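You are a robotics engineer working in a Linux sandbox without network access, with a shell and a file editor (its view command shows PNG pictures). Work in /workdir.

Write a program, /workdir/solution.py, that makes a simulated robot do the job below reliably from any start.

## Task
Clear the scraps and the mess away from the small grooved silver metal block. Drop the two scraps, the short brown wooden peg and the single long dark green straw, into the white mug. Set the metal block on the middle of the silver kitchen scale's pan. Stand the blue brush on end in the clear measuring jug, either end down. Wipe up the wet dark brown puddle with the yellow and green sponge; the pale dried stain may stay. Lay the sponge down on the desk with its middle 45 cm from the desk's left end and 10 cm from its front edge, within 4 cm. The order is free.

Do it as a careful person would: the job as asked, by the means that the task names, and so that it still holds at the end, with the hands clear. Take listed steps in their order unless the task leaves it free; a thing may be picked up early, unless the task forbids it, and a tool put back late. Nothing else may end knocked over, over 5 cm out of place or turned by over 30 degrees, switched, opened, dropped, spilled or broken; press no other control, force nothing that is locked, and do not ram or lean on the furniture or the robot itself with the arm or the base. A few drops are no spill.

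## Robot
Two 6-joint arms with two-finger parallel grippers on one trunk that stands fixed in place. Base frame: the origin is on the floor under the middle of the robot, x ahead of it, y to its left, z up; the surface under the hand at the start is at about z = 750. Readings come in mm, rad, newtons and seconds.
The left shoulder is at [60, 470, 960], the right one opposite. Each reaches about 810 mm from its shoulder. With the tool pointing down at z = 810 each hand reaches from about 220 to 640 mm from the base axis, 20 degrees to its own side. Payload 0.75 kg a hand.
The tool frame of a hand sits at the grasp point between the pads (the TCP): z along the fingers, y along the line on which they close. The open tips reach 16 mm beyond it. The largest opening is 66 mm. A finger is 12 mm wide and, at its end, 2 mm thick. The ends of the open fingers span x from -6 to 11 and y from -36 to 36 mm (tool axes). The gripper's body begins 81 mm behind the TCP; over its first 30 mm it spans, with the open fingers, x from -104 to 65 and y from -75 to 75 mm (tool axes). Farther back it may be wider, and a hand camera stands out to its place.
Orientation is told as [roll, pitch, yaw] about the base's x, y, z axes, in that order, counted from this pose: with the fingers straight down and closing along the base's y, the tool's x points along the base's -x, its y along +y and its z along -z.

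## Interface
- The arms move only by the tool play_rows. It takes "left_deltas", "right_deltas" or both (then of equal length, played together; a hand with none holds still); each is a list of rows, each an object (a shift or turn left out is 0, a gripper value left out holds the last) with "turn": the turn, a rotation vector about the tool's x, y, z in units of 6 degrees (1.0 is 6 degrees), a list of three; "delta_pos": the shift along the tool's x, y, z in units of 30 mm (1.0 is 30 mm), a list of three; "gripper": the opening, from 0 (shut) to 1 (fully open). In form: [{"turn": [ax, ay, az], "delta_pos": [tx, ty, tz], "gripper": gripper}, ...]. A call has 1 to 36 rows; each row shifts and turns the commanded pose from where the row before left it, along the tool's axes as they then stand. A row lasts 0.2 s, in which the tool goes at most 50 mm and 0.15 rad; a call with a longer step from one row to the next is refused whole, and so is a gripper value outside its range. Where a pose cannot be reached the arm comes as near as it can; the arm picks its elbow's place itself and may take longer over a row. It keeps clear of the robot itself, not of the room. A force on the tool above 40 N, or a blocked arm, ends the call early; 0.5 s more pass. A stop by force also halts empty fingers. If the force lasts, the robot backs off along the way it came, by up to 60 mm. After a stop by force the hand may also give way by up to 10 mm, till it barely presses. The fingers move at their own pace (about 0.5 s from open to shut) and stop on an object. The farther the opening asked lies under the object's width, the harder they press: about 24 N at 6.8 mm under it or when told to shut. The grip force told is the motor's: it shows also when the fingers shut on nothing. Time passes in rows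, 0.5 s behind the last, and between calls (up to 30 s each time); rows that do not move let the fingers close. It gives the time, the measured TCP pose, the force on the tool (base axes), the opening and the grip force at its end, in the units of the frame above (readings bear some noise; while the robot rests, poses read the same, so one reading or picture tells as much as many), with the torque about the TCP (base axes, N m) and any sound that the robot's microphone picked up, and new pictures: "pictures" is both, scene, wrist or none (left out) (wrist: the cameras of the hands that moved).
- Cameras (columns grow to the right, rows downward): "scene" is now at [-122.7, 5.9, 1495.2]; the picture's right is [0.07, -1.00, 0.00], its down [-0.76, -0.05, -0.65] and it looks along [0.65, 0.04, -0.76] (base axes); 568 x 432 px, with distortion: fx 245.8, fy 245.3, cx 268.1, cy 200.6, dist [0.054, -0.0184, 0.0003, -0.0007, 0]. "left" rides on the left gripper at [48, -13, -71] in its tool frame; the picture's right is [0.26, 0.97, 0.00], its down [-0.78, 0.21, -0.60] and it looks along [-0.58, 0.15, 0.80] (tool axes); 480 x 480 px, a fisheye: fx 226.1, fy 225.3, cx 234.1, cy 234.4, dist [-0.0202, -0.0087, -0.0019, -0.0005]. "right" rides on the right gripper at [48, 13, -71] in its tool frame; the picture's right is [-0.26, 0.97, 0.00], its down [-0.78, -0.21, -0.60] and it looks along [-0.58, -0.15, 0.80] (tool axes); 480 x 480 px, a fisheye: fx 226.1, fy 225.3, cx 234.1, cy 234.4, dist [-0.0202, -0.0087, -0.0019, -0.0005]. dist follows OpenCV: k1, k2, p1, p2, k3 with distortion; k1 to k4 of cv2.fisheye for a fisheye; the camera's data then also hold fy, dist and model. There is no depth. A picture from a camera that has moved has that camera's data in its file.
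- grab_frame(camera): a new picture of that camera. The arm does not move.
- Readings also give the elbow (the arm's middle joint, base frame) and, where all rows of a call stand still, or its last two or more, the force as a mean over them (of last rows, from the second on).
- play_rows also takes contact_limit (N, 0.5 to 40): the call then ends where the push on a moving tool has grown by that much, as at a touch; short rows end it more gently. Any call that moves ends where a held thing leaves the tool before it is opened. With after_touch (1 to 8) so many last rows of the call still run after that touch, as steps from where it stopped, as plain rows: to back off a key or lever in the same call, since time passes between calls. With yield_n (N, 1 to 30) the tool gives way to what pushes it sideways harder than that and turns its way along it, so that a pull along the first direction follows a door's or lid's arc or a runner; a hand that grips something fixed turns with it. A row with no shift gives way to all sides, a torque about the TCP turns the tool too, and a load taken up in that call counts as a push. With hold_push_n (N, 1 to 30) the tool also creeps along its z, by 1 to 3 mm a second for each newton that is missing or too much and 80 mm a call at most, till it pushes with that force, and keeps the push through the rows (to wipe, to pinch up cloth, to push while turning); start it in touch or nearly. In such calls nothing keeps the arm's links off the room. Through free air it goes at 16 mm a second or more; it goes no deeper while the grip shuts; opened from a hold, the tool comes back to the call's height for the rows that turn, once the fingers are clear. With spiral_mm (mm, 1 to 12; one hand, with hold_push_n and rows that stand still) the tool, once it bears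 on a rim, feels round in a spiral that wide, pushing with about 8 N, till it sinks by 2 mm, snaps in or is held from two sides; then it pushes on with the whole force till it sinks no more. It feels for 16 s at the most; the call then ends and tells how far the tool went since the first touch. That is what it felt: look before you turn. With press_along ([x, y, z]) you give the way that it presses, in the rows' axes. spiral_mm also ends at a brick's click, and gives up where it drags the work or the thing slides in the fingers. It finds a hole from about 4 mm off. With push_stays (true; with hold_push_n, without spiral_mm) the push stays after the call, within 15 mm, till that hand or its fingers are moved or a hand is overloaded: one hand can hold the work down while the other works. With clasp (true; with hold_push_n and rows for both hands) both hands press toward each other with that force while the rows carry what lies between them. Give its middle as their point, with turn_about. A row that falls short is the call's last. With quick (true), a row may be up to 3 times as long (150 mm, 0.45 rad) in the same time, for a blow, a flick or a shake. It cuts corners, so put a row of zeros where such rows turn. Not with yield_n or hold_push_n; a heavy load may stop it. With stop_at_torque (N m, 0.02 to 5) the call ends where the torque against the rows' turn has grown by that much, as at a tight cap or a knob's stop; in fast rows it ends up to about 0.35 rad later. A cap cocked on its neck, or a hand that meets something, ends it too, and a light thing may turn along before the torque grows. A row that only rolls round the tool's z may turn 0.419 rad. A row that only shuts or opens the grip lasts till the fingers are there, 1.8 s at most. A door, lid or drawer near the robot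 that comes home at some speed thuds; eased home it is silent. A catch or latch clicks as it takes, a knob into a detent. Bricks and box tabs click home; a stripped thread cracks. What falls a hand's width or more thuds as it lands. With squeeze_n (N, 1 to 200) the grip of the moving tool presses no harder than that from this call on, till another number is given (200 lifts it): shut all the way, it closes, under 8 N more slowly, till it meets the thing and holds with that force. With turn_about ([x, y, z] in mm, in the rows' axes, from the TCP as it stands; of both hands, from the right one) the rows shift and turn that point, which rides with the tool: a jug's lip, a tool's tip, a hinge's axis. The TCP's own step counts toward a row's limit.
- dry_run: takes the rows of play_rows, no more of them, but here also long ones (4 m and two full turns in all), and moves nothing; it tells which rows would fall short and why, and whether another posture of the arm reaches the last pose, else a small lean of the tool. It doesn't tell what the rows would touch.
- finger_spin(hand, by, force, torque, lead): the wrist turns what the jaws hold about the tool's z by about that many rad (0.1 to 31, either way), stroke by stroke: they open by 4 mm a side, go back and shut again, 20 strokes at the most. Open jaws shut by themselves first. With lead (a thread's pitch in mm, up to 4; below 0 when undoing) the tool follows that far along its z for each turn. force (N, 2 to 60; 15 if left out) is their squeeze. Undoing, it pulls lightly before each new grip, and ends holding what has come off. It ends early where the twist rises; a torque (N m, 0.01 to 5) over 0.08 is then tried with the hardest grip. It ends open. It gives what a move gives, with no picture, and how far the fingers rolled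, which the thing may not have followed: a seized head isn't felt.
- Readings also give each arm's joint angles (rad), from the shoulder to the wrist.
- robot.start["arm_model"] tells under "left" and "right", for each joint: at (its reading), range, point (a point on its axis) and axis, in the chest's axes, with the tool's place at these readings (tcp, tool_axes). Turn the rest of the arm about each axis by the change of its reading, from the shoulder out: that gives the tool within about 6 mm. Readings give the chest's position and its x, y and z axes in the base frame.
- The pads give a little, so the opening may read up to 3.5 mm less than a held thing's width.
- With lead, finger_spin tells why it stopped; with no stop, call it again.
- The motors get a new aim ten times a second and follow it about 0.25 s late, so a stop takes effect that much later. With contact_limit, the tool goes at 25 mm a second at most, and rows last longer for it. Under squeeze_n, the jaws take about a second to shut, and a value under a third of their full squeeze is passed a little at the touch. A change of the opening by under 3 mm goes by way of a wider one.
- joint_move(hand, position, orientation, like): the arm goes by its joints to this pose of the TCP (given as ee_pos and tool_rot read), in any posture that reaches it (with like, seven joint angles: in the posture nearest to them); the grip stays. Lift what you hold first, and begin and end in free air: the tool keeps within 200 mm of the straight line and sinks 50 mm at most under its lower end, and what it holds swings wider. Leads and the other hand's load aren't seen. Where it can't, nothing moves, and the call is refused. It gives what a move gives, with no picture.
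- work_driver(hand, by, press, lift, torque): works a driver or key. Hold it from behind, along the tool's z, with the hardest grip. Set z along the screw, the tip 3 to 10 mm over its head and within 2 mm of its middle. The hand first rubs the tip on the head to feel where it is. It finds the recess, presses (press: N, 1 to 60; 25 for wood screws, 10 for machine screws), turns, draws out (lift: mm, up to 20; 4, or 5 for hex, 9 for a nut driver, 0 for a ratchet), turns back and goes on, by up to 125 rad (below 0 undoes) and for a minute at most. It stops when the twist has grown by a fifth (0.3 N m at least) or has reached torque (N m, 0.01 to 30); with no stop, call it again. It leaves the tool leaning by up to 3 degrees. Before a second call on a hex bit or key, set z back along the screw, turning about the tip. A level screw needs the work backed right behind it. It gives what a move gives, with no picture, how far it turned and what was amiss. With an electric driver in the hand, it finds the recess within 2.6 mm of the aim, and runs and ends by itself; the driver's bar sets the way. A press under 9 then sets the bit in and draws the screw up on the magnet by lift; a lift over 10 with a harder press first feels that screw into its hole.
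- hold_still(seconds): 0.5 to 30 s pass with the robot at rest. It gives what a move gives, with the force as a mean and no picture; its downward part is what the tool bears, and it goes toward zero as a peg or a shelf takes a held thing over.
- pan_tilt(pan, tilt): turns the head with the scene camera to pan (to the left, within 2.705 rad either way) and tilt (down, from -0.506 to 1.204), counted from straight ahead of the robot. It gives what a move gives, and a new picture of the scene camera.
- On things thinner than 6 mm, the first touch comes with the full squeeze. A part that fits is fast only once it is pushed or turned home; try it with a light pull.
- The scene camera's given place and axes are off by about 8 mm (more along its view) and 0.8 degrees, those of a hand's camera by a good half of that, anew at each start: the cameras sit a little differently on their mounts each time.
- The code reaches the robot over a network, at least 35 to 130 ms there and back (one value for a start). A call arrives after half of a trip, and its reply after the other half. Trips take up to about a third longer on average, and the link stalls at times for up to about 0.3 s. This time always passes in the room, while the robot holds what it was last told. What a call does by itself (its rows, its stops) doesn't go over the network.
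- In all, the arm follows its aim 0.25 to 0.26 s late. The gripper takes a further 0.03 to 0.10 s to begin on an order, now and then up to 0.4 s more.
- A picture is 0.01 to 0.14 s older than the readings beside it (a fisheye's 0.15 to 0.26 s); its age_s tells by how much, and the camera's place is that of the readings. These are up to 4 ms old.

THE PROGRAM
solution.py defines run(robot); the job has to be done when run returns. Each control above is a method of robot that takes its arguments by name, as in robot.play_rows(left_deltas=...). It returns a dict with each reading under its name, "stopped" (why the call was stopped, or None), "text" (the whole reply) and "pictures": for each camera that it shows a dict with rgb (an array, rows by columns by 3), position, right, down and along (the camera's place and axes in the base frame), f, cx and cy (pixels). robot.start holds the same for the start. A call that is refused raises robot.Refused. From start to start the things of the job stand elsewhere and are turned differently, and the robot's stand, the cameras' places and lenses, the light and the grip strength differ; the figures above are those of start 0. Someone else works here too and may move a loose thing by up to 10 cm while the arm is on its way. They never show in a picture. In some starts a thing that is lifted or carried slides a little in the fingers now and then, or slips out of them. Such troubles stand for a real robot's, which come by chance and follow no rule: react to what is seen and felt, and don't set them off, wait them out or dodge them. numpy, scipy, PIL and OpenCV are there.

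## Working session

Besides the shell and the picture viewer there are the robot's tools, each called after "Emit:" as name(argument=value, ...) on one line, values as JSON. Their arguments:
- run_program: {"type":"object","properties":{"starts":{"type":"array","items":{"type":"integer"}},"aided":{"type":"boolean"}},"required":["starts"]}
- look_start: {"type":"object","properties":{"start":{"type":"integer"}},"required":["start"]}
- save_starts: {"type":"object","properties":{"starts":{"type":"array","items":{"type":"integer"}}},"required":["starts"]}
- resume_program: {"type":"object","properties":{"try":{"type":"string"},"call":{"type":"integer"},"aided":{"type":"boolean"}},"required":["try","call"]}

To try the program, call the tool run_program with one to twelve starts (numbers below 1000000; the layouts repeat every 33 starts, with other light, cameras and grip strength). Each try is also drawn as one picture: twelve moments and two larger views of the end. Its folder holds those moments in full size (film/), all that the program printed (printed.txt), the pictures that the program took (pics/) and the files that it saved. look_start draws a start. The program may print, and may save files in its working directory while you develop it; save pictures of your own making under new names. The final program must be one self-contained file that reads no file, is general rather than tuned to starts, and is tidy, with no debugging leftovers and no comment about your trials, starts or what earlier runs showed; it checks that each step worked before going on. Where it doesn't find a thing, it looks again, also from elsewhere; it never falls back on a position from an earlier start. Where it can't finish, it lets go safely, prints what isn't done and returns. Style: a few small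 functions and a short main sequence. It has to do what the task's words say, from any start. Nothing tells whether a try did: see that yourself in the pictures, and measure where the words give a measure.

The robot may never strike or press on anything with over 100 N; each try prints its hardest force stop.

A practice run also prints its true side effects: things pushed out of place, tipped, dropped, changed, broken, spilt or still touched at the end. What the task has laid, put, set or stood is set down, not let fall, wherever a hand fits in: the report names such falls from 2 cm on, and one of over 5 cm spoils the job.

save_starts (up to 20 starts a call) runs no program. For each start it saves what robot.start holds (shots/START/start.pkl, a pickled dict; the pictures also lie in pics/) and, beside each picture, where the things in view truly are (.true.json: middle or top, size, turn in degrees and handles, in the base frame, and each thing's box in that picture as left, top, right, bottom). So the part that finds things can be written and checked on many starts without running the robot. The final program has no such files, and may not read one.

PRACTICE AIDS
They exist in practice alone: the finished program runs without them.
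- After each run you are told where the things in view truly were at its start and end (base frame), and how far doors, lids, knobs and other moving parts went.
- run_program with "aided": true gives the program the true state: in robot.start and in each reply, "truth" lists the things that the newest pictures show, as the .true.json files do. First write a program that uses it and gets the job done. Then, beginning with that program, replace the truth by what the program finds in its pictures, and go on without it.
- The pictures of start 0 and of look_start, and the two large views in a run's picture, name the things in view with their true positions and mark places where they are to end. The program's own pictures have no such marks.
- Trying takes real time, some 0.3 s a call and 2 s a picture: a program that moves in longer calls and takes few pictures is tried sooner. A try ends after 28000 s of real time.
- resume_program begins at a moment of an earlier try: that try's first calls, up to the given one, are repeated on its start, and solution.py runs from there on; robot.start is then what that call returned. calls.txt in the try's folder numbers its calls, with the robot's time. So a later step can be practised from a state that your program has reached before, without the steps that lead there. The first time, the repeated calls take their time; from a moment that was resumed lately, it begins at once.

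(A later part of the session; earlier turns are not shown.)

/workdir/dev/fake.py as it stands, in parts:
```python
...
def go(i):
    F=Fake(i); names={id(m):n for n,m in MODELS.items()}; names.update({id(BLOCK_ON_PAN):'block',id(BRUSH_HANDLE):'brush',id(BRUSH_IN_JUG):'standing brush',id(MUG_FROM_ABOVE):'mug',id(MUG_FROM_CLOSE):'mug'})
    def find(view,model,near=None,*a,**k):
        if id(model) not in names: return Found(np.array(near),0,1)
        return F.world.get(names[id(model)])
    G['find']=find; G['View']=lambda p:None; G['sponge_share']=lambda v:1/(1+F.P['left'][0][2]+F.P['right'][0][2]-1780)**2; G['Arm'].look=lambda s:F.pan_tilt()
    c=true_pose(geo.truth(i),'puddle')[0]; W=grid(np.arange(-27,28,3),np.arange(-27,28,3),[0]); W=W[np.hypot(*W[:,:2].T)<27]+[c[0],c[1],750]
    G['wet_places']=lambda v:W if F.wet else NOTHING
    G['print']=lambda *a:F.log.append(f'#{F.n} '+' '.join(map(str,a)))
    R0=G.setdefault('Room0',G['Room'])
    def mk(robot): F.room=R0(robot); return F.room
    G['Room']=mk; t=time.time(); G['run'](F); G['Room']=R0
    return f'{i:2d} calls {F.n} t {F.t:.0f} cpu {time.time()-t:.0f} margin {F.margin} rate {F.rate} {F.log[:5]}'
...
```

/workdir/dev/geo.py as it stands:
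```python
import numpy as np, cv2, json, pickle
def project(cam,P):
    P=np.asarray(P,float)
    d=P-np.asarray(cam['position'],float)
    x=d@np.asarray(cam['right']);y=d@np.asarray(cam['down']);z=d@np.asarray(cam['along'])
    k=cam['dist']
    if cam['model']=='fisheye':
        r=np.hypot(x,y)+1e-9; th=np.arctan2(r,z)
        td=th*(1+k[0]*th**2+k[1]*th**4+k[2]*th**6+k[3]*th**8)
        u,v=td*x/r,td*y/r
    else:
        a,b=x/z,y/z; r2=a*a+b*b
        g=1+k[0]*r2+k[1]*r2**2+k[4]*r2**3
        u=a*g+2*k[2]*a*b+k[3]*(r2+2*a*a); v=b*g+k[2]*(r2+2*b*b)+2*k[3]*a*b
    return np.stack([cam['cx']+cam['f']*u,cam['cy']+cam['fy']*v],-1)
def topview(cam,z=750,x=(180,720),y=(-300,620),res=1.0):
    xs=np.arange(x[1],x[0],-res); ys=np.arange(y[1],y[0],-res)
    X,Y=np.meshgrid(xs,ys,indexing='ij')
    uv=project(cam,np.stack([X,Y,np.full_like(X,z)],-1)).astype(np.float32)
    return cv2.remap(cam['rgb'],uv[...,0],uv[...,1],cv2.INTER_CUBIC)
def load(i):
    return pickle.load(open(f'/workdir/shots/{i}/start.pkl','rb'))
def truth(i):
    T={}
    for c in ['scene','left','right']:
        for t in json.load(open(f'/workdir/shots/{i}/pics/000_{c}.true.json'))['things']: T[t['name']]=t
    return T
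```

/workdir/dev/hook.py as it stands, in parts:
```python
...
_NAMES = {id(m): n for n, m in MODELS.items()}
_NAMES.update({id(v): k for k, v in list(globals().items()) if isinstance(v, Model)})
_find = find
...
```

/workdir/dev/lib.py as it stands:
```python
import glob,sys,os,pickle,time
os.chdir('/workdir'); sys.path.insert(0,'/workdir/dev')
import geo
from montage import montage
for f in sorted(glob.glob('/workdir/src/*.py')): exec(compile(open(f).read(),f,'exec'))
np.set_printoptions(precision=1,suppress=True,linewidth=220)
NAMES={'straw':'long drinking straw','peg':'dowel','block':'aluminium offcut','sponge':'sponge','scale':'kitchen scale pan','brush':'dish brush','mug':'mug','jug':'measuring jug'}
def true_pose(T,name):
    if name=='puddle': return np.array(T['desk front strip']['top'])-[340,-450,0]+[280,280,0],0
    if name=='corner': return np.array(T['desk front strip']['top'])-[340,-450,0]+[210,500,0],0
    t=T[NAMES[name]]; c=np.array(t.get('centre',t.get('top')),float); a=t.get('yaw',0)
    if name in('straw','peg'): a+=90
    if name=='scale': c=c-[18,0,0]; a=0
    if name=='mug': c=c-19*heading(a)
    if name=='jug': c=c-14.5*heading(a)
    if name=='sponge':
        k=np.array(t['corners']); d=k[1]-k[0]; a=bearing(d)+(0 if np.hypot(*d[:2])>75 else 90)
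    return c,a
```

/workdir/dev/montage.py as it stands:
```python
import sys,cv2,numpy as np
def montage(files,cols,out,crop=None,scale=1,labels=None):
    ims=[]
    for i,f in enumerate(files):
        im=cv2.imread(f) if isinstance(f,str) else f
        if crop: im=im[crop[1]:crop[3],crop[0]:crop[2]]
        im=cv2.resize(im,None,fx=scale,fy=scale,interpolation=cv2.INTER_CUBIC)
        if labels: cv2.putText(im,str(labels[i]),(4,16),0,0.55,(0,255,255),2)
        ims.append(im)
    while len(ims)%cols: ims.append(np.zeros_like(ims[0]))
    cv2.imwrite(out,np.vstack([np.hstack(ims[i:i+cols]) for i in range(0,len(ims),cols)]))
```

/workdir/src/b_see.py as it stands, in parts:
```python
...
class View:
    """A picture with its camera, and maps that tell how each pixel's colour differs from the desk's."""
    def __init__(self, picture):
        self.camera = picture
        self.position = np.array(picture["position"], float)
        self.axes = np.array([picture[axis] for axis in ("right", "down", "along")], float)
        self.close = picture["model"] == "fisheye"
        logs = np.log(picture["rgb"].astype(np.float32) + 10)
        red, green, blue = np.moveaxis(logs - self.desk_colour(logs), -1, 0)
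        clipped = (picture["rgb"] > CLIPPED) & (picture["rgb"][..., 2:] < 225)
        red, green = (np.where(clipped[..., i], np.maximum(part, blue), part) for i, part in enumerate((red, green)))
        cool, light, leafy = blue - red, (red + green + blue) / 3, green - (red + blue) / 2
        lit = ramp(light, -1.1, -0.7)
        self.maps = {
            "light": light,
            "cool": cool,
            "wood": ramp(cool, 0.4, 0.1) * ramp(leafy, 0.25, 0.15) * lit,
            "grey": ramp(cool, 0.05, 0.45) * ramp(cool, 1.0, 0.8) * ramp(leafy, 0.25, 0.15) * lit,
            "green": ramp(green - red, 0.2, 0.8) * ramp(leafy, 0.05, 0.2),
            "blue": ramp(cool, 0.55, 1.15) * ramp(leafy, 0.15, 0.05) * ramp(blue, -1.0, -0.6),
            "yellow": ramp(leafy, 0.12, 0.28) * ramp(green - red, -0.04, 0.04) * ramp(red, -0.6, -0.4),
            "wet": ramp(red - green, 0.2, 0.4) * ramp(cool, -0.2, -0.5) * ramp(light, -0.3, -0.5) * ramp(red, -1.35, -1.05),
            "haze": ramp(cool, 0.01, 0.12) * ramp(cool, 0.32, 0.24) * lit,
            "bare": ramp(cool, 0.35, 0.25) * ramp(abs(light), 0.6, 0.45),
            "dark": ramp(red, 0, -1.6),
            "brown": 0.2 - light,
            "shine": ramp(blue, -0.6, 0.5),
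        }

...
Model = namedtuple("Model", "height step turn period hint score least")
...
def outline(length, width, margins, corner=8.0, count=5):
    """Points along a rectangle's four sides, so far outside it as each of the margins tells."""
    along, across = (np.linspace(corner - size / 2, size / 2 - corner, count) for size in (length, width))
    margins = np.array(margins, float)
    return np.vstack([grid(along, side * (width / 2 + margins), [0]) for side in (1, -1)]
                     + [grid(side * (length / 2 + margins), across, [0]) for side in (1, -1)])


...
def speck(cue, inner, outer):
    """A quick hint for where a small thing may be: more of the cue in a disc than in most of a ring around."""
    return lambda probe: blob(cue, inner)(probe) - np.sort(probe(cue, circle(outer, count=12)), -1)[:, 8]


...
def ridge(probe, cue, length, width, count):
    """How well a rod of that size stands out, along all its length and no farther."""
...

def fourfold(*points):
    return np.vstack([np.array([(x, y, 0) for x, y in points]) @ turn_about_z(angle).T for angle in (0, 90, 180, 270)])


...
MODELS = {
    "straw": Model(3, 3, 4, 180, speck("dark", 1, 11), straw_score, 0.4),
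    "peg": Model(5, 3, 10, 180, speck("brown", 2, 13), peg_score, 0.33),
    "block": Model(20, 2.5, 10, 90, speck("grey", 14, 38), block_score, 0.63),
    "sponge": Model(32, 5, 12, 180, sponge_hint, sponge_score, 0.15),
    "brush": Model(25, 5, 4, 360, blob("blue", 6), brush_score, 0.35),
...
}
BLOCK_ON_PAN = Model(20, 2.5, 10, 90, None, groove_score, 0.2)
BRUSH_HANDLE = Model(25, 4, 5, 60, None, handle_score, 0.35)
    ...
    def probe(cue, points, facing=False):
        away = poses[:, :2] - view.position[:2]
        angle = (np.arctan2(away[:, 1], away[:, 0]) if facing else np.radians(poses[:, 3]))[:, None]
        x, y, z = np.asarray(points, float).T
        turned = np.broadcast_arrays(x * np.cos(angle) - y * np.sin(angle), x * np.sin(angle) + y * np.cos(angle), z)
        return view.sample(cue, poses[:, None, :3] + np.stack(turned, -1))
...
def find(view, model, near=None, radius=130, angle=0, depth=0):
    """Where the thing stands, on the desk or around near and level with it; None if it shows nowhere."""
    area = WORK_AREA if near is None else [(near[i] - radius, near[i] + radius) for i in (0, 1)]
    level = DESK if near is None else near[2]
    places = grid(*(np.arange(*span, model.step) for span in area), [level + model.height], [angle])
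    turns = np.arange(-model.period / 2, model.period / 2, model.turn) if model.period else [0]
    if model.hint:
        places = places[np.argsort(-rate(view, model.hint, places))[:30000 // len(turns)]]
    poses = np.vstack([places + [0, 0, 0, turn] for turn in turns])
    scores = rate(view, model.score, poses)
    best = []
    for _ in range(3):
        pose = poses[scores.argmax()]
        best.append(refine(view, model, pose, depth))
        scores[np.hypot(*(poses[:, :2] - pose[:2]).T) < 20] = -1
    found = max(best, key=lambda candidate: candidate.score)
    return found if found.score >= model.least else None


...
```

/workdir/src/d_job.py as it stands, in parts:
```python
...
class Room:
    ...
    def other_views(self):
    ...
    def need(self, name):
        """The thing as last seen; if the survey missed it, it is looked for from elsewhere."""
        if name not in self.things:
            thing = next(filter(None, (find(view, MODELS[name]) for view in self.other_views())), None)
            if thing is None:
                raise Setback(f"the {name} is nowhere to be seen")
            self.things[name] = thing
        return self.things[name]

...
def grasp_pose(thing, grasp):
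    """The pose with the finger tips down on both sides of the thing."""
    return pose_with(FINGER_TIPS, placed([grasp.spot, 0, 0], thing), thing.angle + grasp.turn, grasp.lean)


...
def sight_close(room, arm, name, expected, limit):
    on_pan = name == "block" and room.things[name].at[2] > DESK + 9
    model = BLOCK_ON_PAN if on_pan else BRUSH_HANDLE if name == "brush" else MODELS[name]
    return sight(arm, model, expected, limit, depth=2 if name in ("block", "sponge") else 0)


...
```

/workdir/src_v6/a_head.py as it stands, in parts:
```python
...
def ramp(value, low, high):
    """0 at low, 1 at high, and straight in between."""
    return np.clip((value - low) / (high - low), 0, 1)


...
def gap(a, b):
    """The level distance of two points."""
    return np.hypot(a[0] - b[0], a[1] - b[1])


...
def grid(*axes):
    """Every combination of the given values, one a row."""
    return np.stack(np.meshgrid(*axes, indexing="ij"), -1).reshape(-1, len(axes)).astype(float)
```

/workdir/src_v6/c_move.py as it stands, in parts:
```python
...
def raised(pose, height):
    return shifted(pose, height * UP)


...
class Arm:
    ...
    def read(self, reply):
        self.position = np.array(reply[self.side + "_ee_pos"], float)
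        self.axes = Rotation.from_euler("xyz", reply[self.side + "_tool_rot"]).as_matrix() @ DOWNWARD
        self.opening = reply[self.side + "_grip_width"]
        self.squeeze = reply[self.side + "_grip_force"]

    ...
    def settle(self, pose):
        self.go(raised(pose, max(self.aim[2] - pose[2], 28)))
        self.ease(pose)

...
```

```bash
cd /workdir; cat > dev/t_peg3.py <<'E'
from lib import *
from multiprocessing import Pool
def score(probe): return ridge(probe,'warm',49,8,12)
M=Model(5,3,10,180,speck('warm',2,13),score,-1)
def job(d):
    L=pickle.load(open(f'runs/{d}/log.pkl','rb')); out=[]; n=0
    for c,(nm,k,r) in enumerate(L):
        if nm!='grab_frame': continue
        n+=1
        if n>22: break
        v=View(list(r['pictures'].values())[0]); v.maps['warm']=-v.maps['cool']
        f=find(v,M); t=[t for t in r.get('truth',[]) if t['name']=='dowel']
        ok=t and gap(t[0]['centre'],f.at)<30
        out.append(f"{c}:{'T' if ok else 'f'}{f.score:.2f}"+('' if ok or f.score<.25 else str(f.at[:2].round())))
    return d+' '+' '.join(out)
with Pool(2) as p:
    for l in p.imap(job,['028_start107','028_start102','028_start108','028_start109','028_start114','028_start121']): print(l)
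E
python dev/t_peg3.py
```

```text
028_start107 7:T0.61 10:T0.70 39:T0.61 42:T0.69 71:T0.46 74:f0.52[458. 389.] 86:T0.46 89:T0.49 101:T0.46 104:T0.48 115:T0.53 118:f0.59[384.  19.] 121:T0.53 128:f0.29[293. 500.] 131:f0.62[482. 325.] 134:f0.58[ 369. -231.] 140:f0.27[277.  41.] 143:f0.61[475. 330.] 146:T0.40 152:f0.32[274.  54.] 155:f0.55[473. 332.] 158:f0.56[390. -34.]
028_start102 8:T0.55 11:T0.54 14:T0.55 44:T0.51 47:T0.49 50:T0.51 74:T0.49 77:T0.53 89:f0.77[345. 217.] 92:f0.55[614. 204.] 104:f0.48[384. 353.] 107:f0.48[329. 213.] 119:f0.52[348. 236.] 122:T0.54 133:f0.40[525.   3.] 136:f0.75[332. 237.] 149:f0.36[324. 240.] 154:f0.38[350. 235.] 161:f0.32[315. 235.] 166:f0.40[348. 211.] 173:f0.31[313. 234.] 178:f0.38[329. 234.]
028_start108 7:T0.50 10:T0.54 42:T0.49 45:T0.51 57:f0.44[339. 456.] 60:f0.53[571. 224.] 71:f0.39[537. 273.] 74:f0.46[ 645. -231.] 89:T0.52 92:f0.52[267. 430.] 104:f0.36[264. -41.] 107:f0.53[466. 246.] 120:f0.43[497. 490.] 123:f0.42[458. 488.] 160:T0.45 166:f0.58[409. 184.] 172:T0.46 178:f0.42[315. 266.] 184:T0.47 190:f0.39[312. 263.] 196:T0.46 202:f0.39[290. 295.]
028_start109 7:T0.54 10:T0.61 40:T0.46 43:f0.51[475. 116.] 46:T0.50 57:T0.45 60:T0.50 63:T0.51 74:T0.45 77:T0.50 80:T0.50 83:T0.51 94:T0.44 97:T0.50 100:f0.51[453. 106.] 103:T0.51 114:T0.50 117:T0.50 129:f0.50[401. 399.] 132:f0.56[401. 399.] 143:T0.50 146:f0.76[443. 412.]
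028_start114 7:T0.55 10:f0.54[ 561. -114.] 40:T0.57 43:T0.53 46:f0.46[717. -87.] 77:T0.50 80:f0.43[ 601. -151.] 111:f0.59[ 514. -156.] 114:f0.58[ 505. -103.] 126:f0.43[351. 255.] 129:f0.45[352. 260.] 141:f0.44[322. 285.] 144:f0.34[673. -40.] 156:T0.48 159:f0.48[545. 306.] 172:f0.32[419. 460.] 180:f0.34[419. 460.] 187:f0.31[422. 458.] 194:f0.81[337. 286.] 197:f0.34[438. 385.] 232:f0.30[300.  40.] 237:f0.42[327. 299.]
028_start121 7:T0.54 10:T0.67 38:T0.48 41:T0.50 73:T0.49 76:T0.50 79:T0.49 91:f0.44[506. 310.] 95:f0.49[442. 399.] 98:f0.47[419. 400.] 109:f0.48[366. 471.] 112:f0.47[363. 478.] 115:f0.45[224. 199.] 127:T0.42 131:f0.50[534. 320.] 134:f0.56[288. 282.] 145:f0.53[479. 251.] 148:f0.42[296. 482.] 151:f0.50[478. 272.] 154:f0.55[474. 269.] 167:f0.22 170:f0.67[280. 284.]
```

```bash
cd /workdir; python - <<'E'
s=open('dev/t_peg3.py').read()
s=s.replace("v.maps['warm']=-v.maps['cool']","m=v.maps; m['warm']=ramp(m['cool'],-0.05,-0.3)*ramp(m['light'],0.05,-0.2)")
s=s.replace("ok=t and gap(t[0]['centre'],f.at)<30","ok=t and gap(t[0]['centre'],f.at)<40")
open('dev/t_peg3.py','w').write(s)
E
python dev/t_peg3.py
```

```text
028_start107 7:T0.91 10:T1.00 39:T0.93 42:T1.00 71:T0.94 74:T0.94 86:T0.92 89:T0.95 101:T0.93 104:T0.96 115:T0.87 118:T0.95 121:T0.94 128:f0.44[462. 410.] 131:f0.65[640. 507.] 134:T0.84 140:f0.38[454. 276.] 143:f0.63[636. 505.] 146:T0.83 152:f0.50[430. 341.] 155:f0.62[639. 507.] 158:T0.75
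028_start102 8:T0.88 11:T0.92 14:T0.92 44:T0.83 47:T0.91 50:T0.94 74:T0.90 77:T0.95 89:f0.62[686. 183.] 92:f0.75[613. 206.] 104:f0.82[384. 361.] 107:f0.48[478. 344.] 119:T0.79 122:T0.79 133:f0.74[527.   6.] 136:f0.94[331. 236.] 149:f0.46[383. 398.] 154:f0.50[ 617. -111.] 161:f0.34[387. 129.] 166:f0.41[399. 366.] 173:f0.33[275. 452.] 178:f0.36[ 526. -106.]
028_start108 7:T0.94 10:T0.94 42:T0.90 45:T0.93 57:f0.44[340. 459.] 60:f0.43[361. 482.] 71:f0.46[ 606. -299.] 74:f0.65[ 644. -232.] 89:T0.75 92:f0.81[263. 434.] 104:f0.51[542. 208.] 107:T0.64 120:f0.46[521. 278.] 123:f0.44[670. 409.] 160:T0.71 166:f0.53[344. 498.] 172:T0.77 178:f0.57[311. 270.] 184:T0.76 190:f0.50[349. 499.] 196:T0.71 202:f0.53[519. 280.]
028_start109 7:T0.89 10:T0.94 40:T0.92 43:T0.95 46:T0.93 57:T0.92 60:T0.94 63:T0.95 74:T0.93 77:T0.94 80:T0.93 83:T0.96 94:T0.93 97:T0.95 100:T0.93 103:T0.95 114:T0.79 117:T0.92 129:f0.78[400. 399.] 132:f0.84[401. 398.] 143:T0.69 146:f0.85[442. 412.]
028_start114 7:T0.88 10:T0.60 40:T0.92 43:T0.94 46:f0.62[717. -87.] 77:T0.89 80:f0.47[ 644. -309.] 111:T0.69 114:T0.84 126:f0.62[351. 255.] 129:f0.57[352. 258.] 141:f0.40[352. 414.] 144:f0.37[351. 350.] 156:T0.80 159:T0.81 172:f0.39[419. 459.] 180:f0.38[411. 469.] 187:f0.41[586. 268.] 194:f0.88[336. 288.] 197:f0.44[339. 409.] 232:f0.39[394. 400.] 237:f0.60[294. -77.]
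028_start121 7:T0.87 10:T0.99 38:T0.92 41:T0.95 73:T0.77 76:T0.94 79:T0.93 91:f0.55[718. 346.] 95:f0.56[396. 392.] 98:f0.52[390. 397.] 109:f0.66[366. 476.] 112:f0.70[365. 485.] 115:f0.61[629. 278.] 127:T0.89 131:f0.79[396. 393.] 134:f0.65[287. 278.] 145:f0.60[481. 251.] 148:T0.45 151:f0.62[478. 273.] 154:f0.70[481. 258.] 167:f0.46[427. 491.] 170:f0.44[296. 304.]
```

```bash
cd /workdir; python - <<'E'
s=open('dev/t_peg3.py').read()
s=s.replace("def score(probe): return ridge(probe,'warm',49,8,12)","""def score(probe):
    around = outline(49, 9, [-4, 4, 10], 0, 4)
    return ridge(probe,'warm',49,8,12)*ramp((probe('green',around)+probe('yellow',around)).mean(-1),0.2,0.05)*ramp(probe('dark',grid([-16,0,16],[-2,2],[0])).mean(-1),0.7,0.5)""")
open('dev/t_peg3.py','w').write(s)
E
python dev/t_peg3.py
```

```text
028_start107 7:T0.91 10:T1.00 39:T0.93 42:T1.00 71:T0.94 74:T0.94 86:T0.92 89:T0.95 101:T0.93 104:T0.96 115:T0.87 118:T0.95 121:T0.94 128:f0.37[461. 410.] 131:T0.47 134:T0.84 140:f0.31[279.  57.] 143:f0.46[484. 323.] 146:T0.83 152:f0.46[430. 341.] 155:f0.59[637. 504.] 158:T0.75
028_start102 8:T0.88 11:T0.92 14:T0.92 44:T0.83 47:T0.91 50:T0.94 74:T0.90 77:T0.95 89:f0.59[686. 184.] 92:f0.41[702. 205.] 104:f0.59[382. 358.] 107:f0.38[ 406. -319.] 119:f0.40[347. 242.] 122:f0.35[337. 253.] 133:f0.41[366. 223.] 136:f0.94[331. 236.] 149:f0.33[362. 386.] 154:f0.38[345. 245.] 161:f0.32[335. 202.] 166:f0.35[ 595. -106.] 173:f0.32[271. 447.] 178:f0.35[334. 238.]
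028_start108 7:T0.94 10:T0.94 42:T0.90 45:T0.93 57:f0.44[340. 459.] 60:f0.36[ 479. -327.] 71:f0.35[713. 360.] 74:f0.39[217. 266.] 89:T0.44 92:f0.59[267. 427.] 104:f0.51[343. 459.] 107:f0.36[470.  21.] 120:f0.46[521. 278.] 123:f0.26[344. 312.] 160:f0.35[354. 492.] 166:f0.44[547. 175.] 172:T0.58 178:f0.57[311. 270.] 184:T0.44 190:f0.45[309. 257.] 196:T0.67 202:f0.53[519. 280.]
028_start109 7:T0.89 10:T0.94 40:T0.92 43:T0.95 46:T0.93 57:T0.92 60:T0.94 63:T0.95 74:T0.93 77:T0.94 80:T0.93 83:T0.96 94:T0.93 97:T0.95 100:T0.93 103:T0.95 114:T0.79 117:T0.92 129:f0.59[399. 397.] 132:f0.63[400. 396.] 143:f0.62[379. 413.] 146:f0.85[442. 412.]
028_start114 7:T0.88 10:T0.62 40:T0.92 43:T0.94 46:f0.56[317. 218.] 77:T0.89 80:T0.46 111:T0.69 114:T0.84 126:f0.62[351. 255.] 129:f0.57[352. 258.] 141:f0.39[353. 410.] 144:f0.38[352. 347.] 156:f0.39[445. 425.] 159:f0.51[445. 433.] 172:f0.37[408. 481.] 180:f0.37[411. 470.] 187:f0.36[411. 470.] 194:f0.88[336. 288.] 197:f0.34[444. 325.] 232:f0.33[319. 486.] 237:f0.57[295. -82.]
028_start121 7:T0.87 10:T0.99 38:T0.92 41:T0.95 73:T0.77 76:T0.94 79:T0.93 91:f0.43[340. 179.] 95:f0.37[379. 390.] 98:f0.47[394. 397.] 109:f0.55[364. 476.] 112:f0.60[362. 484.] 115:f0.36[454. 474.] 127:f0.29[477. 448.] 131:f0.40[381. 391.] 134:f0.64[287. 278.] 145:f0.31[406. 526.] 148:f0.38[519. 195.] 151:f0.35[555. 335.] 154:f0.30[475. 269.] 167:f0.25[556. 562.] 170:f0.44[290. 298.]
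```

```bash
cd /workdir; python - <<'E'
p='src/b_see.py'; s=open(p).read()
s=s.replace('''            "brown": 0.2 - light,
''','''            "brown": 0.2 - light,
            "tan": ramp(cool, -0.05, -0.3) * ramp(light, 0.05, -0.2),
''')
s=s.replace('''def fourfold(''','''def close_peg_score(probe):
    """From close by, the peg's own hue shows."""
    return ridge(probe, "tan", 49, 8, 12)


def fourfold(''')
s=s.replace('''BLOCK_ON_PAN = Model''','''CLOSE_MODELS = {**MODELS, "peg": Model(5, 3, 10, 180, speck("tan", 2, 13), close_peg_score, 0.62)}
BLOCK_ON_PAN = Model''')
open(p,'w').write(s)
p='src/d_job.py'; s=open(p).read()
s=s.replace('''            thing = next(filter(None, (find(view, MODELS[name]) for view in self.other_views())), None)
''','''            sightings = (find(view, (CLOSE_MODELS if view.close else MODELS)[name]) for view in self.other_views())
            thing = next(filter(None, sightings), None)
''')
s=s.replace('BRUSH_HANDLE if name == "brush" else MODELS[name]','BRUSH_HANDLE if name == "brush" else CLOSE_MODELS[name]')
s=s.replace('''        for _ in range(3):
            arm.settle(raised(grasp_pose(thing, grasp), height))
            thing = sight_close(room, arm, name, thing, limit)
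''','''        expected = thing
        for _ in range(3):
            arm.settle(raised(grasp_pose(thing, grasp), height))
            thing = sight_close(room, arm, name, expected, limit)
''')
open(p,'w').write(s)
s=open('dev/hook.py').read()
s=s.replace("_NAMES.update({id(v)","_NAMES[id(CLOSE_MODELS['peg'])] = 'peg'\n_NAMES.update({id(v)")
open('dev/hook.py','w').write(s)
s=open('dev/fake.py').read()
s=s.replace("names.update({id(BLOCK_ON_PAN)","names.update({id(CLOSE_MODELS['peg']):'peg',id(BLOCK_ON_PAN)")
open('dev/fake.py','w').write(s)
E
sed -n '/^def sight(/,/^# ---/p' src/d_job.py; sed -n '/^def hover_over/,/^def get_astride/p' src/d_job.py; timeout 600 python dev/fake.py 0 3; sh dev/build.sh dev/hook.py; cat dev/n.sh dev/s.sh dev/f.sh
```

```text
def sight(arm, model, expected, limit, depth=0):
    """The thing as the hand's camera shows it, no farther than limit from where it is expected."""
    thing = find(arm.look(), model, expected.at, limit + 60, expected.angle, depth)
    if thing is None or gap(thing.at, expected.at) > limit or abs(thing.angle - expected.angle) > 30:
        raise Setback(f"the {arm.side} hand's camera does not show the thing where it was")
    return thing


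# ---------------------------------------------------------------- picking up and setting down
def hover_over(room, arm, name, grasp):
    """Brings the open fingers to just above their grasp, by the hand's camera; gives the thing as the arm reads it.

    The hand leans otherwise than it reads, so the thing seems to drift as the hand comes down; that drift is carried on.
    """
    thing = moved(room.things[name], arm.offset())
    arm.travel(raised(grasp_pose(thing, grasp), 140), room.posts())
    seen = []
    for height, limit, tolerance in ((HIGH_LOOK, 50, 16), (LOW_LOOK, 25, 7)):
        expected = thing
        for _ in range(3):
            arm.settle(raised(grasp_pose(thing, grasp), height))
            thing = sight_close(room, arm, name, expected, limit)
            if gap(grasp_pose(thing, grasp), arm.position) < tolerance:
                break
        seen.append(grasp_pose(thing, grasp)[:3] * [1, 1, 0])
    return moved(thing, (seen[1] - seen[0]) * (LOW_LOOK - MODELS[name].height) / (HIGH_LOOK - LOW_LOOK))


def get_astride(room, arm, name, grasp):
 0 calls 179 t 276 cpu 4 margin (15, 2, 13, '-') rate (12, 177, '-') ['#179 All done.']
 3 calls 190 t 298 cpu 7 margin (12, 2, 36, '-') rate (18, 1, '-') ['drag89 sponge', '#190 All done.']
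1271 solution.py
#!/bin/sh
grep -v "sfind [^h][^[]*\[[^d]*$" /workdir/runs/$1/notes.txt | grep -v "OPEN_TIPS\|BRUSH_IN_JUG NONE" | cut -c1-170
#!/bin/sh
python3 /workdir/dev/show.py "$@" | sed 's/np.float64//g; s/.press_along.: [^]]*\]//' | cut -c1-190
f () 
{ 
    dev/n.sh $1 | grep -v "BLOCK_ON_PAN\| wet [0-9]* \[\|plan right -inf" | awk -v a=$2 -v b=$3 '{ if (match($0,/#[0-9]+/)) n=substr($0,RSTART+1,RLENGTH-1)+0; if (n>=a && n<=b) print }' | uniq
}
f "$@"
```

Emit:
run_program(starts=[135,151,142,133], aided=true)

```text
start 135: the program ran to its end; ended at 431 s after 220 calls; force stops 0; side effects: none; picture: runs/031_start135/film.png
truly, at the start (base frame, mm): dowel middle [414.0, -25.0, 754.0], turned -90.0 degrees; mug middle [484.0, 216.0, 797.0], turned -85.0 degrees; long drinking straw middle [369.0, 168.0, 753.0], turned 20.0 degrees; aluminium offcut middle [425.0, 39.0, 760.0], turned -160.0 degrees; kitchen scale pan top [448.0, -160.0, 768.0], turned -90.0 degrees; dish brush middle [290.0, 10.0, 770.0], turned -90.0 degrees; measuring jug middle [603.0, 72.0, 822.0], turned -177.0 degrees; sponge middle [437.0, 352.0, 766.0]; desk front strip top [390.0, -500.0, 750.0], turned -90.0 degrees; kitchen scale tare button middle [344.0, -215.0, 769.0], slid to -0.0 (shut 0.0, open 2.0); dial middle [590.0, 200.0, 798.0], turned to 0.0 degrees (shut 0.0, open 355.0); kitchen scale middle [430.0, -160.0, 759.0], turned -90.0 degrees; kitchen timer middle [590.0, 200.0, 767.0], turned -90.0 degrees
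truly, at the end (base frame, mm): dowel middle [483.0, 240.0, 762.0], turned -119.0 degrees; mug middle [484.0, 216.0, 797.0], turned -85.0 degrees; long drinking straw middle [461.0, 239.0, 816.0], turned 80.0 degrees; aluminium offcut middle [452.0, -150.0, 778.0], turned 139.0 degrees; kitchen scale pan top [448.0, -160.0, 768.0], turned -90.0 degrees; dish brush middle [598.0, 95.0, 864.0], turned -18.0 degrees; measuring jug middle [604.0, 72.0, 822.0], turned -177.0 degrees; sponge middle [357.0, 11.0, 766.0]; desk front strip top [390.0, -500.0, 750.0], turned -90.0 degrees; kitchen scale tare button middle [344.0, -215.0, 769.0], slid to -0.0 (shut 0.0, open 2.0); control key middle [555.0, -418.0, 770.0], slid to -0.0 (shut 0.0, open 3.0); function key middle [564.0, -442.0, 770.0], slid to -0.0 (shut 0.0, open 3.0); alt key middle [572.0, -465.0, 770.0], slid to -0.0 (shut 0.0, open 3.0); shift key middle [575.0, -418.0, 771.0], slid to -0.0 (shut 0.0, open 3.0)
truly, parts that move: kitchen scale tare button slides from 0 (shut) to 2 (open) mm: -0 at the start, -0 to -0 on the way, -0 at the end; dial turns from 0 (shut) to 355 (open) degrees: 0 at the start, 0 to 0 on the way, 0 at the end; control key slides from 0 (shut) to 3 (open) mm: -0 at the start, -0 to -0 on the way, -0 at the end; function key slides from 0 (shut) to 3 (open) mm: -0 at the start, -0 to -0 on the way, -0 at the end; alt key slides from 0 (shut) to 3 (open) mm: -0 at the start, -0 to -0 on the way, -0 at the end; shift key slides from 0 (shut) to 3 (open) mm: -0 at the start, -0 to -0 on the way, -0 at the end; top desk pedestal drawer slides from 0 (shut) to 455 (open) mm: 0 at the start, 0 to 0 on the way, 0 at the end; caps lock key slides from 0 (shut) to 3 (open) mm: -0 at the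 start, -0 to -0 on the way, -0 at the end
#220 All done.

start 151: the program ran to its end; ended at 556 s after 307 calls; force stops 0; side effects: none; picture: runs/031_start151/film.png
truly, at the start (base frame, mm): dowel middle [364.0, 75.0, 754.0], turned -90.0 degrees; mug middle [424.0, 315.0, 797.0], turned 10.0 degrees; long drinking straw middle [319.0, 268.0, 753.0], turned 20.0 degrees; aluminium offcut middle [346.0, 164.0, 760.0], turned 52.0 degrees; kitchen scale pan top [398.0, -60.0, 768.0], turned -90.0 degrees; dish brush middle [240.0, 110.0, 770.0], turned -90.0 degrees; measuring jug middle [506.0, 129.0, 822.0], turned 176.0 degrees; sponge middle [419.0, 457.0, 766.0]; desk front strip top [340.0, -400.0, 750.0], turned -90.0 degrees; dial middle [540.0, 300.0, 798.0], turned to 0.0 degrees (shut 0.0, open 355.0)
truly, at the end (base frame, mm): mug middle [422.0, 309.0, 797.0], turned 8.0 degrees; aluminium offcut middle [389.0, -50.0, 778.0], turned 50.0 degrees; kitchen scale pan top [398.0, -60.0, 768.0], turned -90.0 degrees; dish brush middle [530.0, 159.0, 862.0], turned -104.0 degrees; measuring jug middle [505.0, 133.0, 822.0], turned 173.0 degrees; sponge middle [319.0, 94.0, 766.0]; desk front strip top [340.0, -400.0, 750.0], turned -90.0 degrees; alt key middle [522.0, -365.0, 770.0], slid to -0.0 (shut 0.0, open 3.0); function key middle [514.0, -342.0, 770.0], slid to -0.0 (shut 0.0, open 3.0); control key middle [505.0, -318.0, 770.0], slid to -0.0 (shut 0.0, open 3.0); computer mouse middle [510.0, -595.0, 769.0], turned -174.0 degrees; space key middle [548.0, -438.0, 770.0], slid to -0.0 (shut 0.0, open 3.0); letter z key middle [536.0, -347.0, 771.0], slid to -0.0 (shut 0.0, open 3.0); letter x key middle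 [542.0, -365.0, 771.0], slid to -0.0 (shut 0.0, open 3.0); shift key middle [525.0, -318.0, 771.0], slid to -0.0 (shut 0.0, open 3.0); letter c key middle [548.0, -383.0, 771.0], slid to -0.0 (shut 0.0, open 3.0)
truly, parts that move: dial turns from 0 (shut) to 355 (open) degrees: 0 at the start, 0 to 0 on the way, 0 at the end; alt key slides from 0 (shut) to 3 (open) mm: -0 at the start, -0 to -0 on the way, -0 at the end; function key slides from 0 (shut) to 3 (open) mm: -0 at the start, -0 to -0 on the way, -0 at the end; control key slides from 0 (shut) to 3 (open) mm: -0 at the start, -0 to -0 on the way, -0 at the end; space key slides from 0 (shut) to 3 (open) mm: -0 at the start, -0 to -0 on the way, -0 at the end; letter z key slides from 0 (shut) to 3 (open) mm: -0 at the start, -0 to -0 on the way, -0 at the end; letter x key slides from 0 (shut) to 3 (open) mm: -0 at the start, -0 to -0 on the way, -0 at the end; kitchen scale tare button slides from 0 (shut) to 2 (open) mm: -0 at the start, -0 to -0 on the way, -0 at the end
#13 the left hand's camera does not show the thing where it was
#307 All done.

start 142: the program ran to its end; ended at 606 s after 325 calls; force stops 0; side effects: none; picture: runs/031_start142/film.png
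truly, at the start (base frame, mm): dowel middle [414.0, 25.0, 754.0], turned -90.0 degrees; mug middle [472.0, 235.0, 797.0], turned 13.0 degrees; long drinking straw middle [369.0, 218.0, 753.0], turned 20.0 degrees; aluminium offcut middle [405.0, 95.0, 760.0], turned -45.0 degrees; kitchen scale pan top [448.0, -110.0, 768.0], turned -90.0 degrees; dish brush middle [290.0, 60.0, 770.0], turned -90.0 degrees; measuring jug middle [553.0, 67.0, 822.0], turned 6.0 degrees; sponge middle [417.0, 425.0, 766.0]; desk front strip top [390.0, -450.0, 750.0], turned -90.0 degrees; kitchen scale tare button middle [344.0, -165.0, 769.0], slid to -0.0 (shut 0.0, open 2.0); kitchen scale middle [430.0, -110.0, 759.0], turned -90.0 degrees; dial middle [590.0, 250.0, 798.0], turned to 0.0 degrees (shut 0.0, open 355.0); kitchen timer middle [590.0, 250.0, 767.0], turned -90.0 degrees
truly, at the end (base frame, mm): mug middle [472.0, 235.0, 797.0], turned 13.0 degrees; long drinking straw middle [454.0, 243.0, 812.0], turned 127.0 degrees; aluminium offcut middle [453.0, -104.0, 778.0], turned 125.0 degrees; kitchen scale pan top [448.0, -111.0, 768.0], turned -90.0 degrees; dish brush middle [547.0, 103.0, 867.0], turned -90.0 degrees; measuring jug middle [552.0, 67.0, 822.0], turned 6.0 degrees; sponge middle [355.0, 64.0, 766.0]; desk front strip top [390.0, -450.0, 750.0], turned -90.0 degrees; kitchen scale tare button middle [343.0, -165.0, 769.0], slid to -0.0 (shut 0.0, open 2.0); control key middle [555.0, -368.0, 770.0], slid to -0.0 (shut 0.0, open 3.0); function key middle [564.0, -393.0, 770.0], slid to -0.0 (shut 0.0, open 3.0); alt key middle [572.0, -415.0, 770.0], slid to -0.0 (shut 0.0, open 3.0)
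truly, parts that move: kitchen scale tare button slides from 0 (shut) to 2 (open) mm: -0 at the start, -0 to -0 on the way, -0 at the end; dial turns from 0 (shut) to 355 (open) degrees: 0 at the start, 0 to 0 on the way, 0 at the end; control key slides from 0 (shut) to 3 (open) mm: -0 at the start, -0 to -0 on the way, -0 at the end; function key slides from 0 (shut) to 3 (open) mm: -0 at the start, -0 to -0 on the way, -0 at the end; alt key slides from 0 (shut) to 3 (open) mm: -0 at the start, -0 to -0 on the way, -0 at the end; top desk pedestal drawer slides from 0 (shut) to 455 (open) mm: 0 at the start, 0 to 0 on the way, 0 at the end; caps lock key slides from 0 (shut) to 3 (open) mm: -0 at the start, -0 to -0 on the way, -0 at the end; tab key slides from 0 (shut) to 3 (open) mm: -0 at the start, -0 to -0 on the way, -0 at the end
#227 the fingers missed the sponge
#325 All done.

start 133: the program ran to its end; ended at 385 s after 205 calls; force stops 0; side effects: none; picture: runs/031_start133/film.png
truly, at the start (base frame, mm): dowel middle [414.0, 25.0, 754.0], turned -90.0 degrees; mug middle [471.0, 264.0, 797.0], turned 95.0 degrees; long drinking straw middle [369.0, 218.0, 753.0], turned 20.0 degrees; aluminium offcut middle [352.0, 58.0, 760.0], turned 8.0 degrees; kitchen scale pan top [448.0, -110.0, 768.0], turned -90.0 degrees; dish brush middle [290.0, 60.0, 770.0], turned -90.0 degrees; measuring jug middle [558.0, 94.0, 822.0], turned -15.0 degrees; sponge middle [565.0, 389.0, 766.0]; desk front strip top [390.0, -450.0, 750.0], turned -90.0 degrees; kitchen scale tare button middle [344.0, -165.0, 769.0], slid to -0.0 (shut 0.0, open 2.0); kitchen scale middle [430.0, -110.0, 759.0], turned -90.0 degrees
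truly, at the end (base frame, mm): dowel middle [480.0, 253.0, 762.0], turned -122.0 degrees; mug middle [471.0, 264.0, 797.0], turned 95.0 degrees; long drinking straw middle [453.0, 244.0, 815.0], turned 165.0 degrees; aluminium offcut middle [458.0, -104.0, 778.0], turned 46.0 degrees; kitchen scale pan top [448.0, -110.0, 768.0], turned -90.0 degrees; dish brush middle [527.0, 136.0, 869.0], turned -55.0 degrees; measuring jug middle [558.0, 95.0, 822.0], turned -15.0 degrees; sponge middle [367.0, 49.0, 766.0]; desk front strip top [390.0, -450.0, 750.0], turned -90.0 degrees; kitchen scale tare button middle [344.0, -165.0, 769.0], slid to -0.0 (shut 0.0, open 2.0); control key middle [555.0, -368.0, 770.0], slid to -0.0 (shut 0.0, open 3.0); function key middle [564.0, -392.0, 770.0], slid to -0.0 (shut 0.0, open 3.0); alt key middle [572.0, -415.0, 770.0], slid to -0.0 (shut 0.0, open 3.0)
truly, parts that move: kitchen scale tare button slides from 0 (shut) to 2 (open) mm: -0 at the start, -0 to -0 on the way, -0 at the end; control key slides from 0 (shut) to 3 (open) mm: -0 at the start, -0 to -0 on the way, -0 at the end; function key slides from 0 (shut) to 3 (open) mm: -0 at the start, -0 to -0 on the way, -0 at the end; alt key slides from 0 (shut) to 3 (open) mm: -0 at the start, -0 to -0 on the way, -0 at the end; dial turns from 0 (shut) to 355 (open) degrees: 0 at the start, 0 to 0 on the way, 0 at the end; top desk pedestal drawer slides from 0 (shut) to 455 (open) mm: 0 at the start, 0 to 0 on the way, 0 at the end; caps lock key slides from 0 (shut) to 3 (open) mm: -0 at the start, -0 to -0 on the way, -0 at the end; tab key slides from 0 (shut) to 3 (open) mm: -0 at the start, -0 to -0 on the way, -0 at the end
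#205 All done.
```

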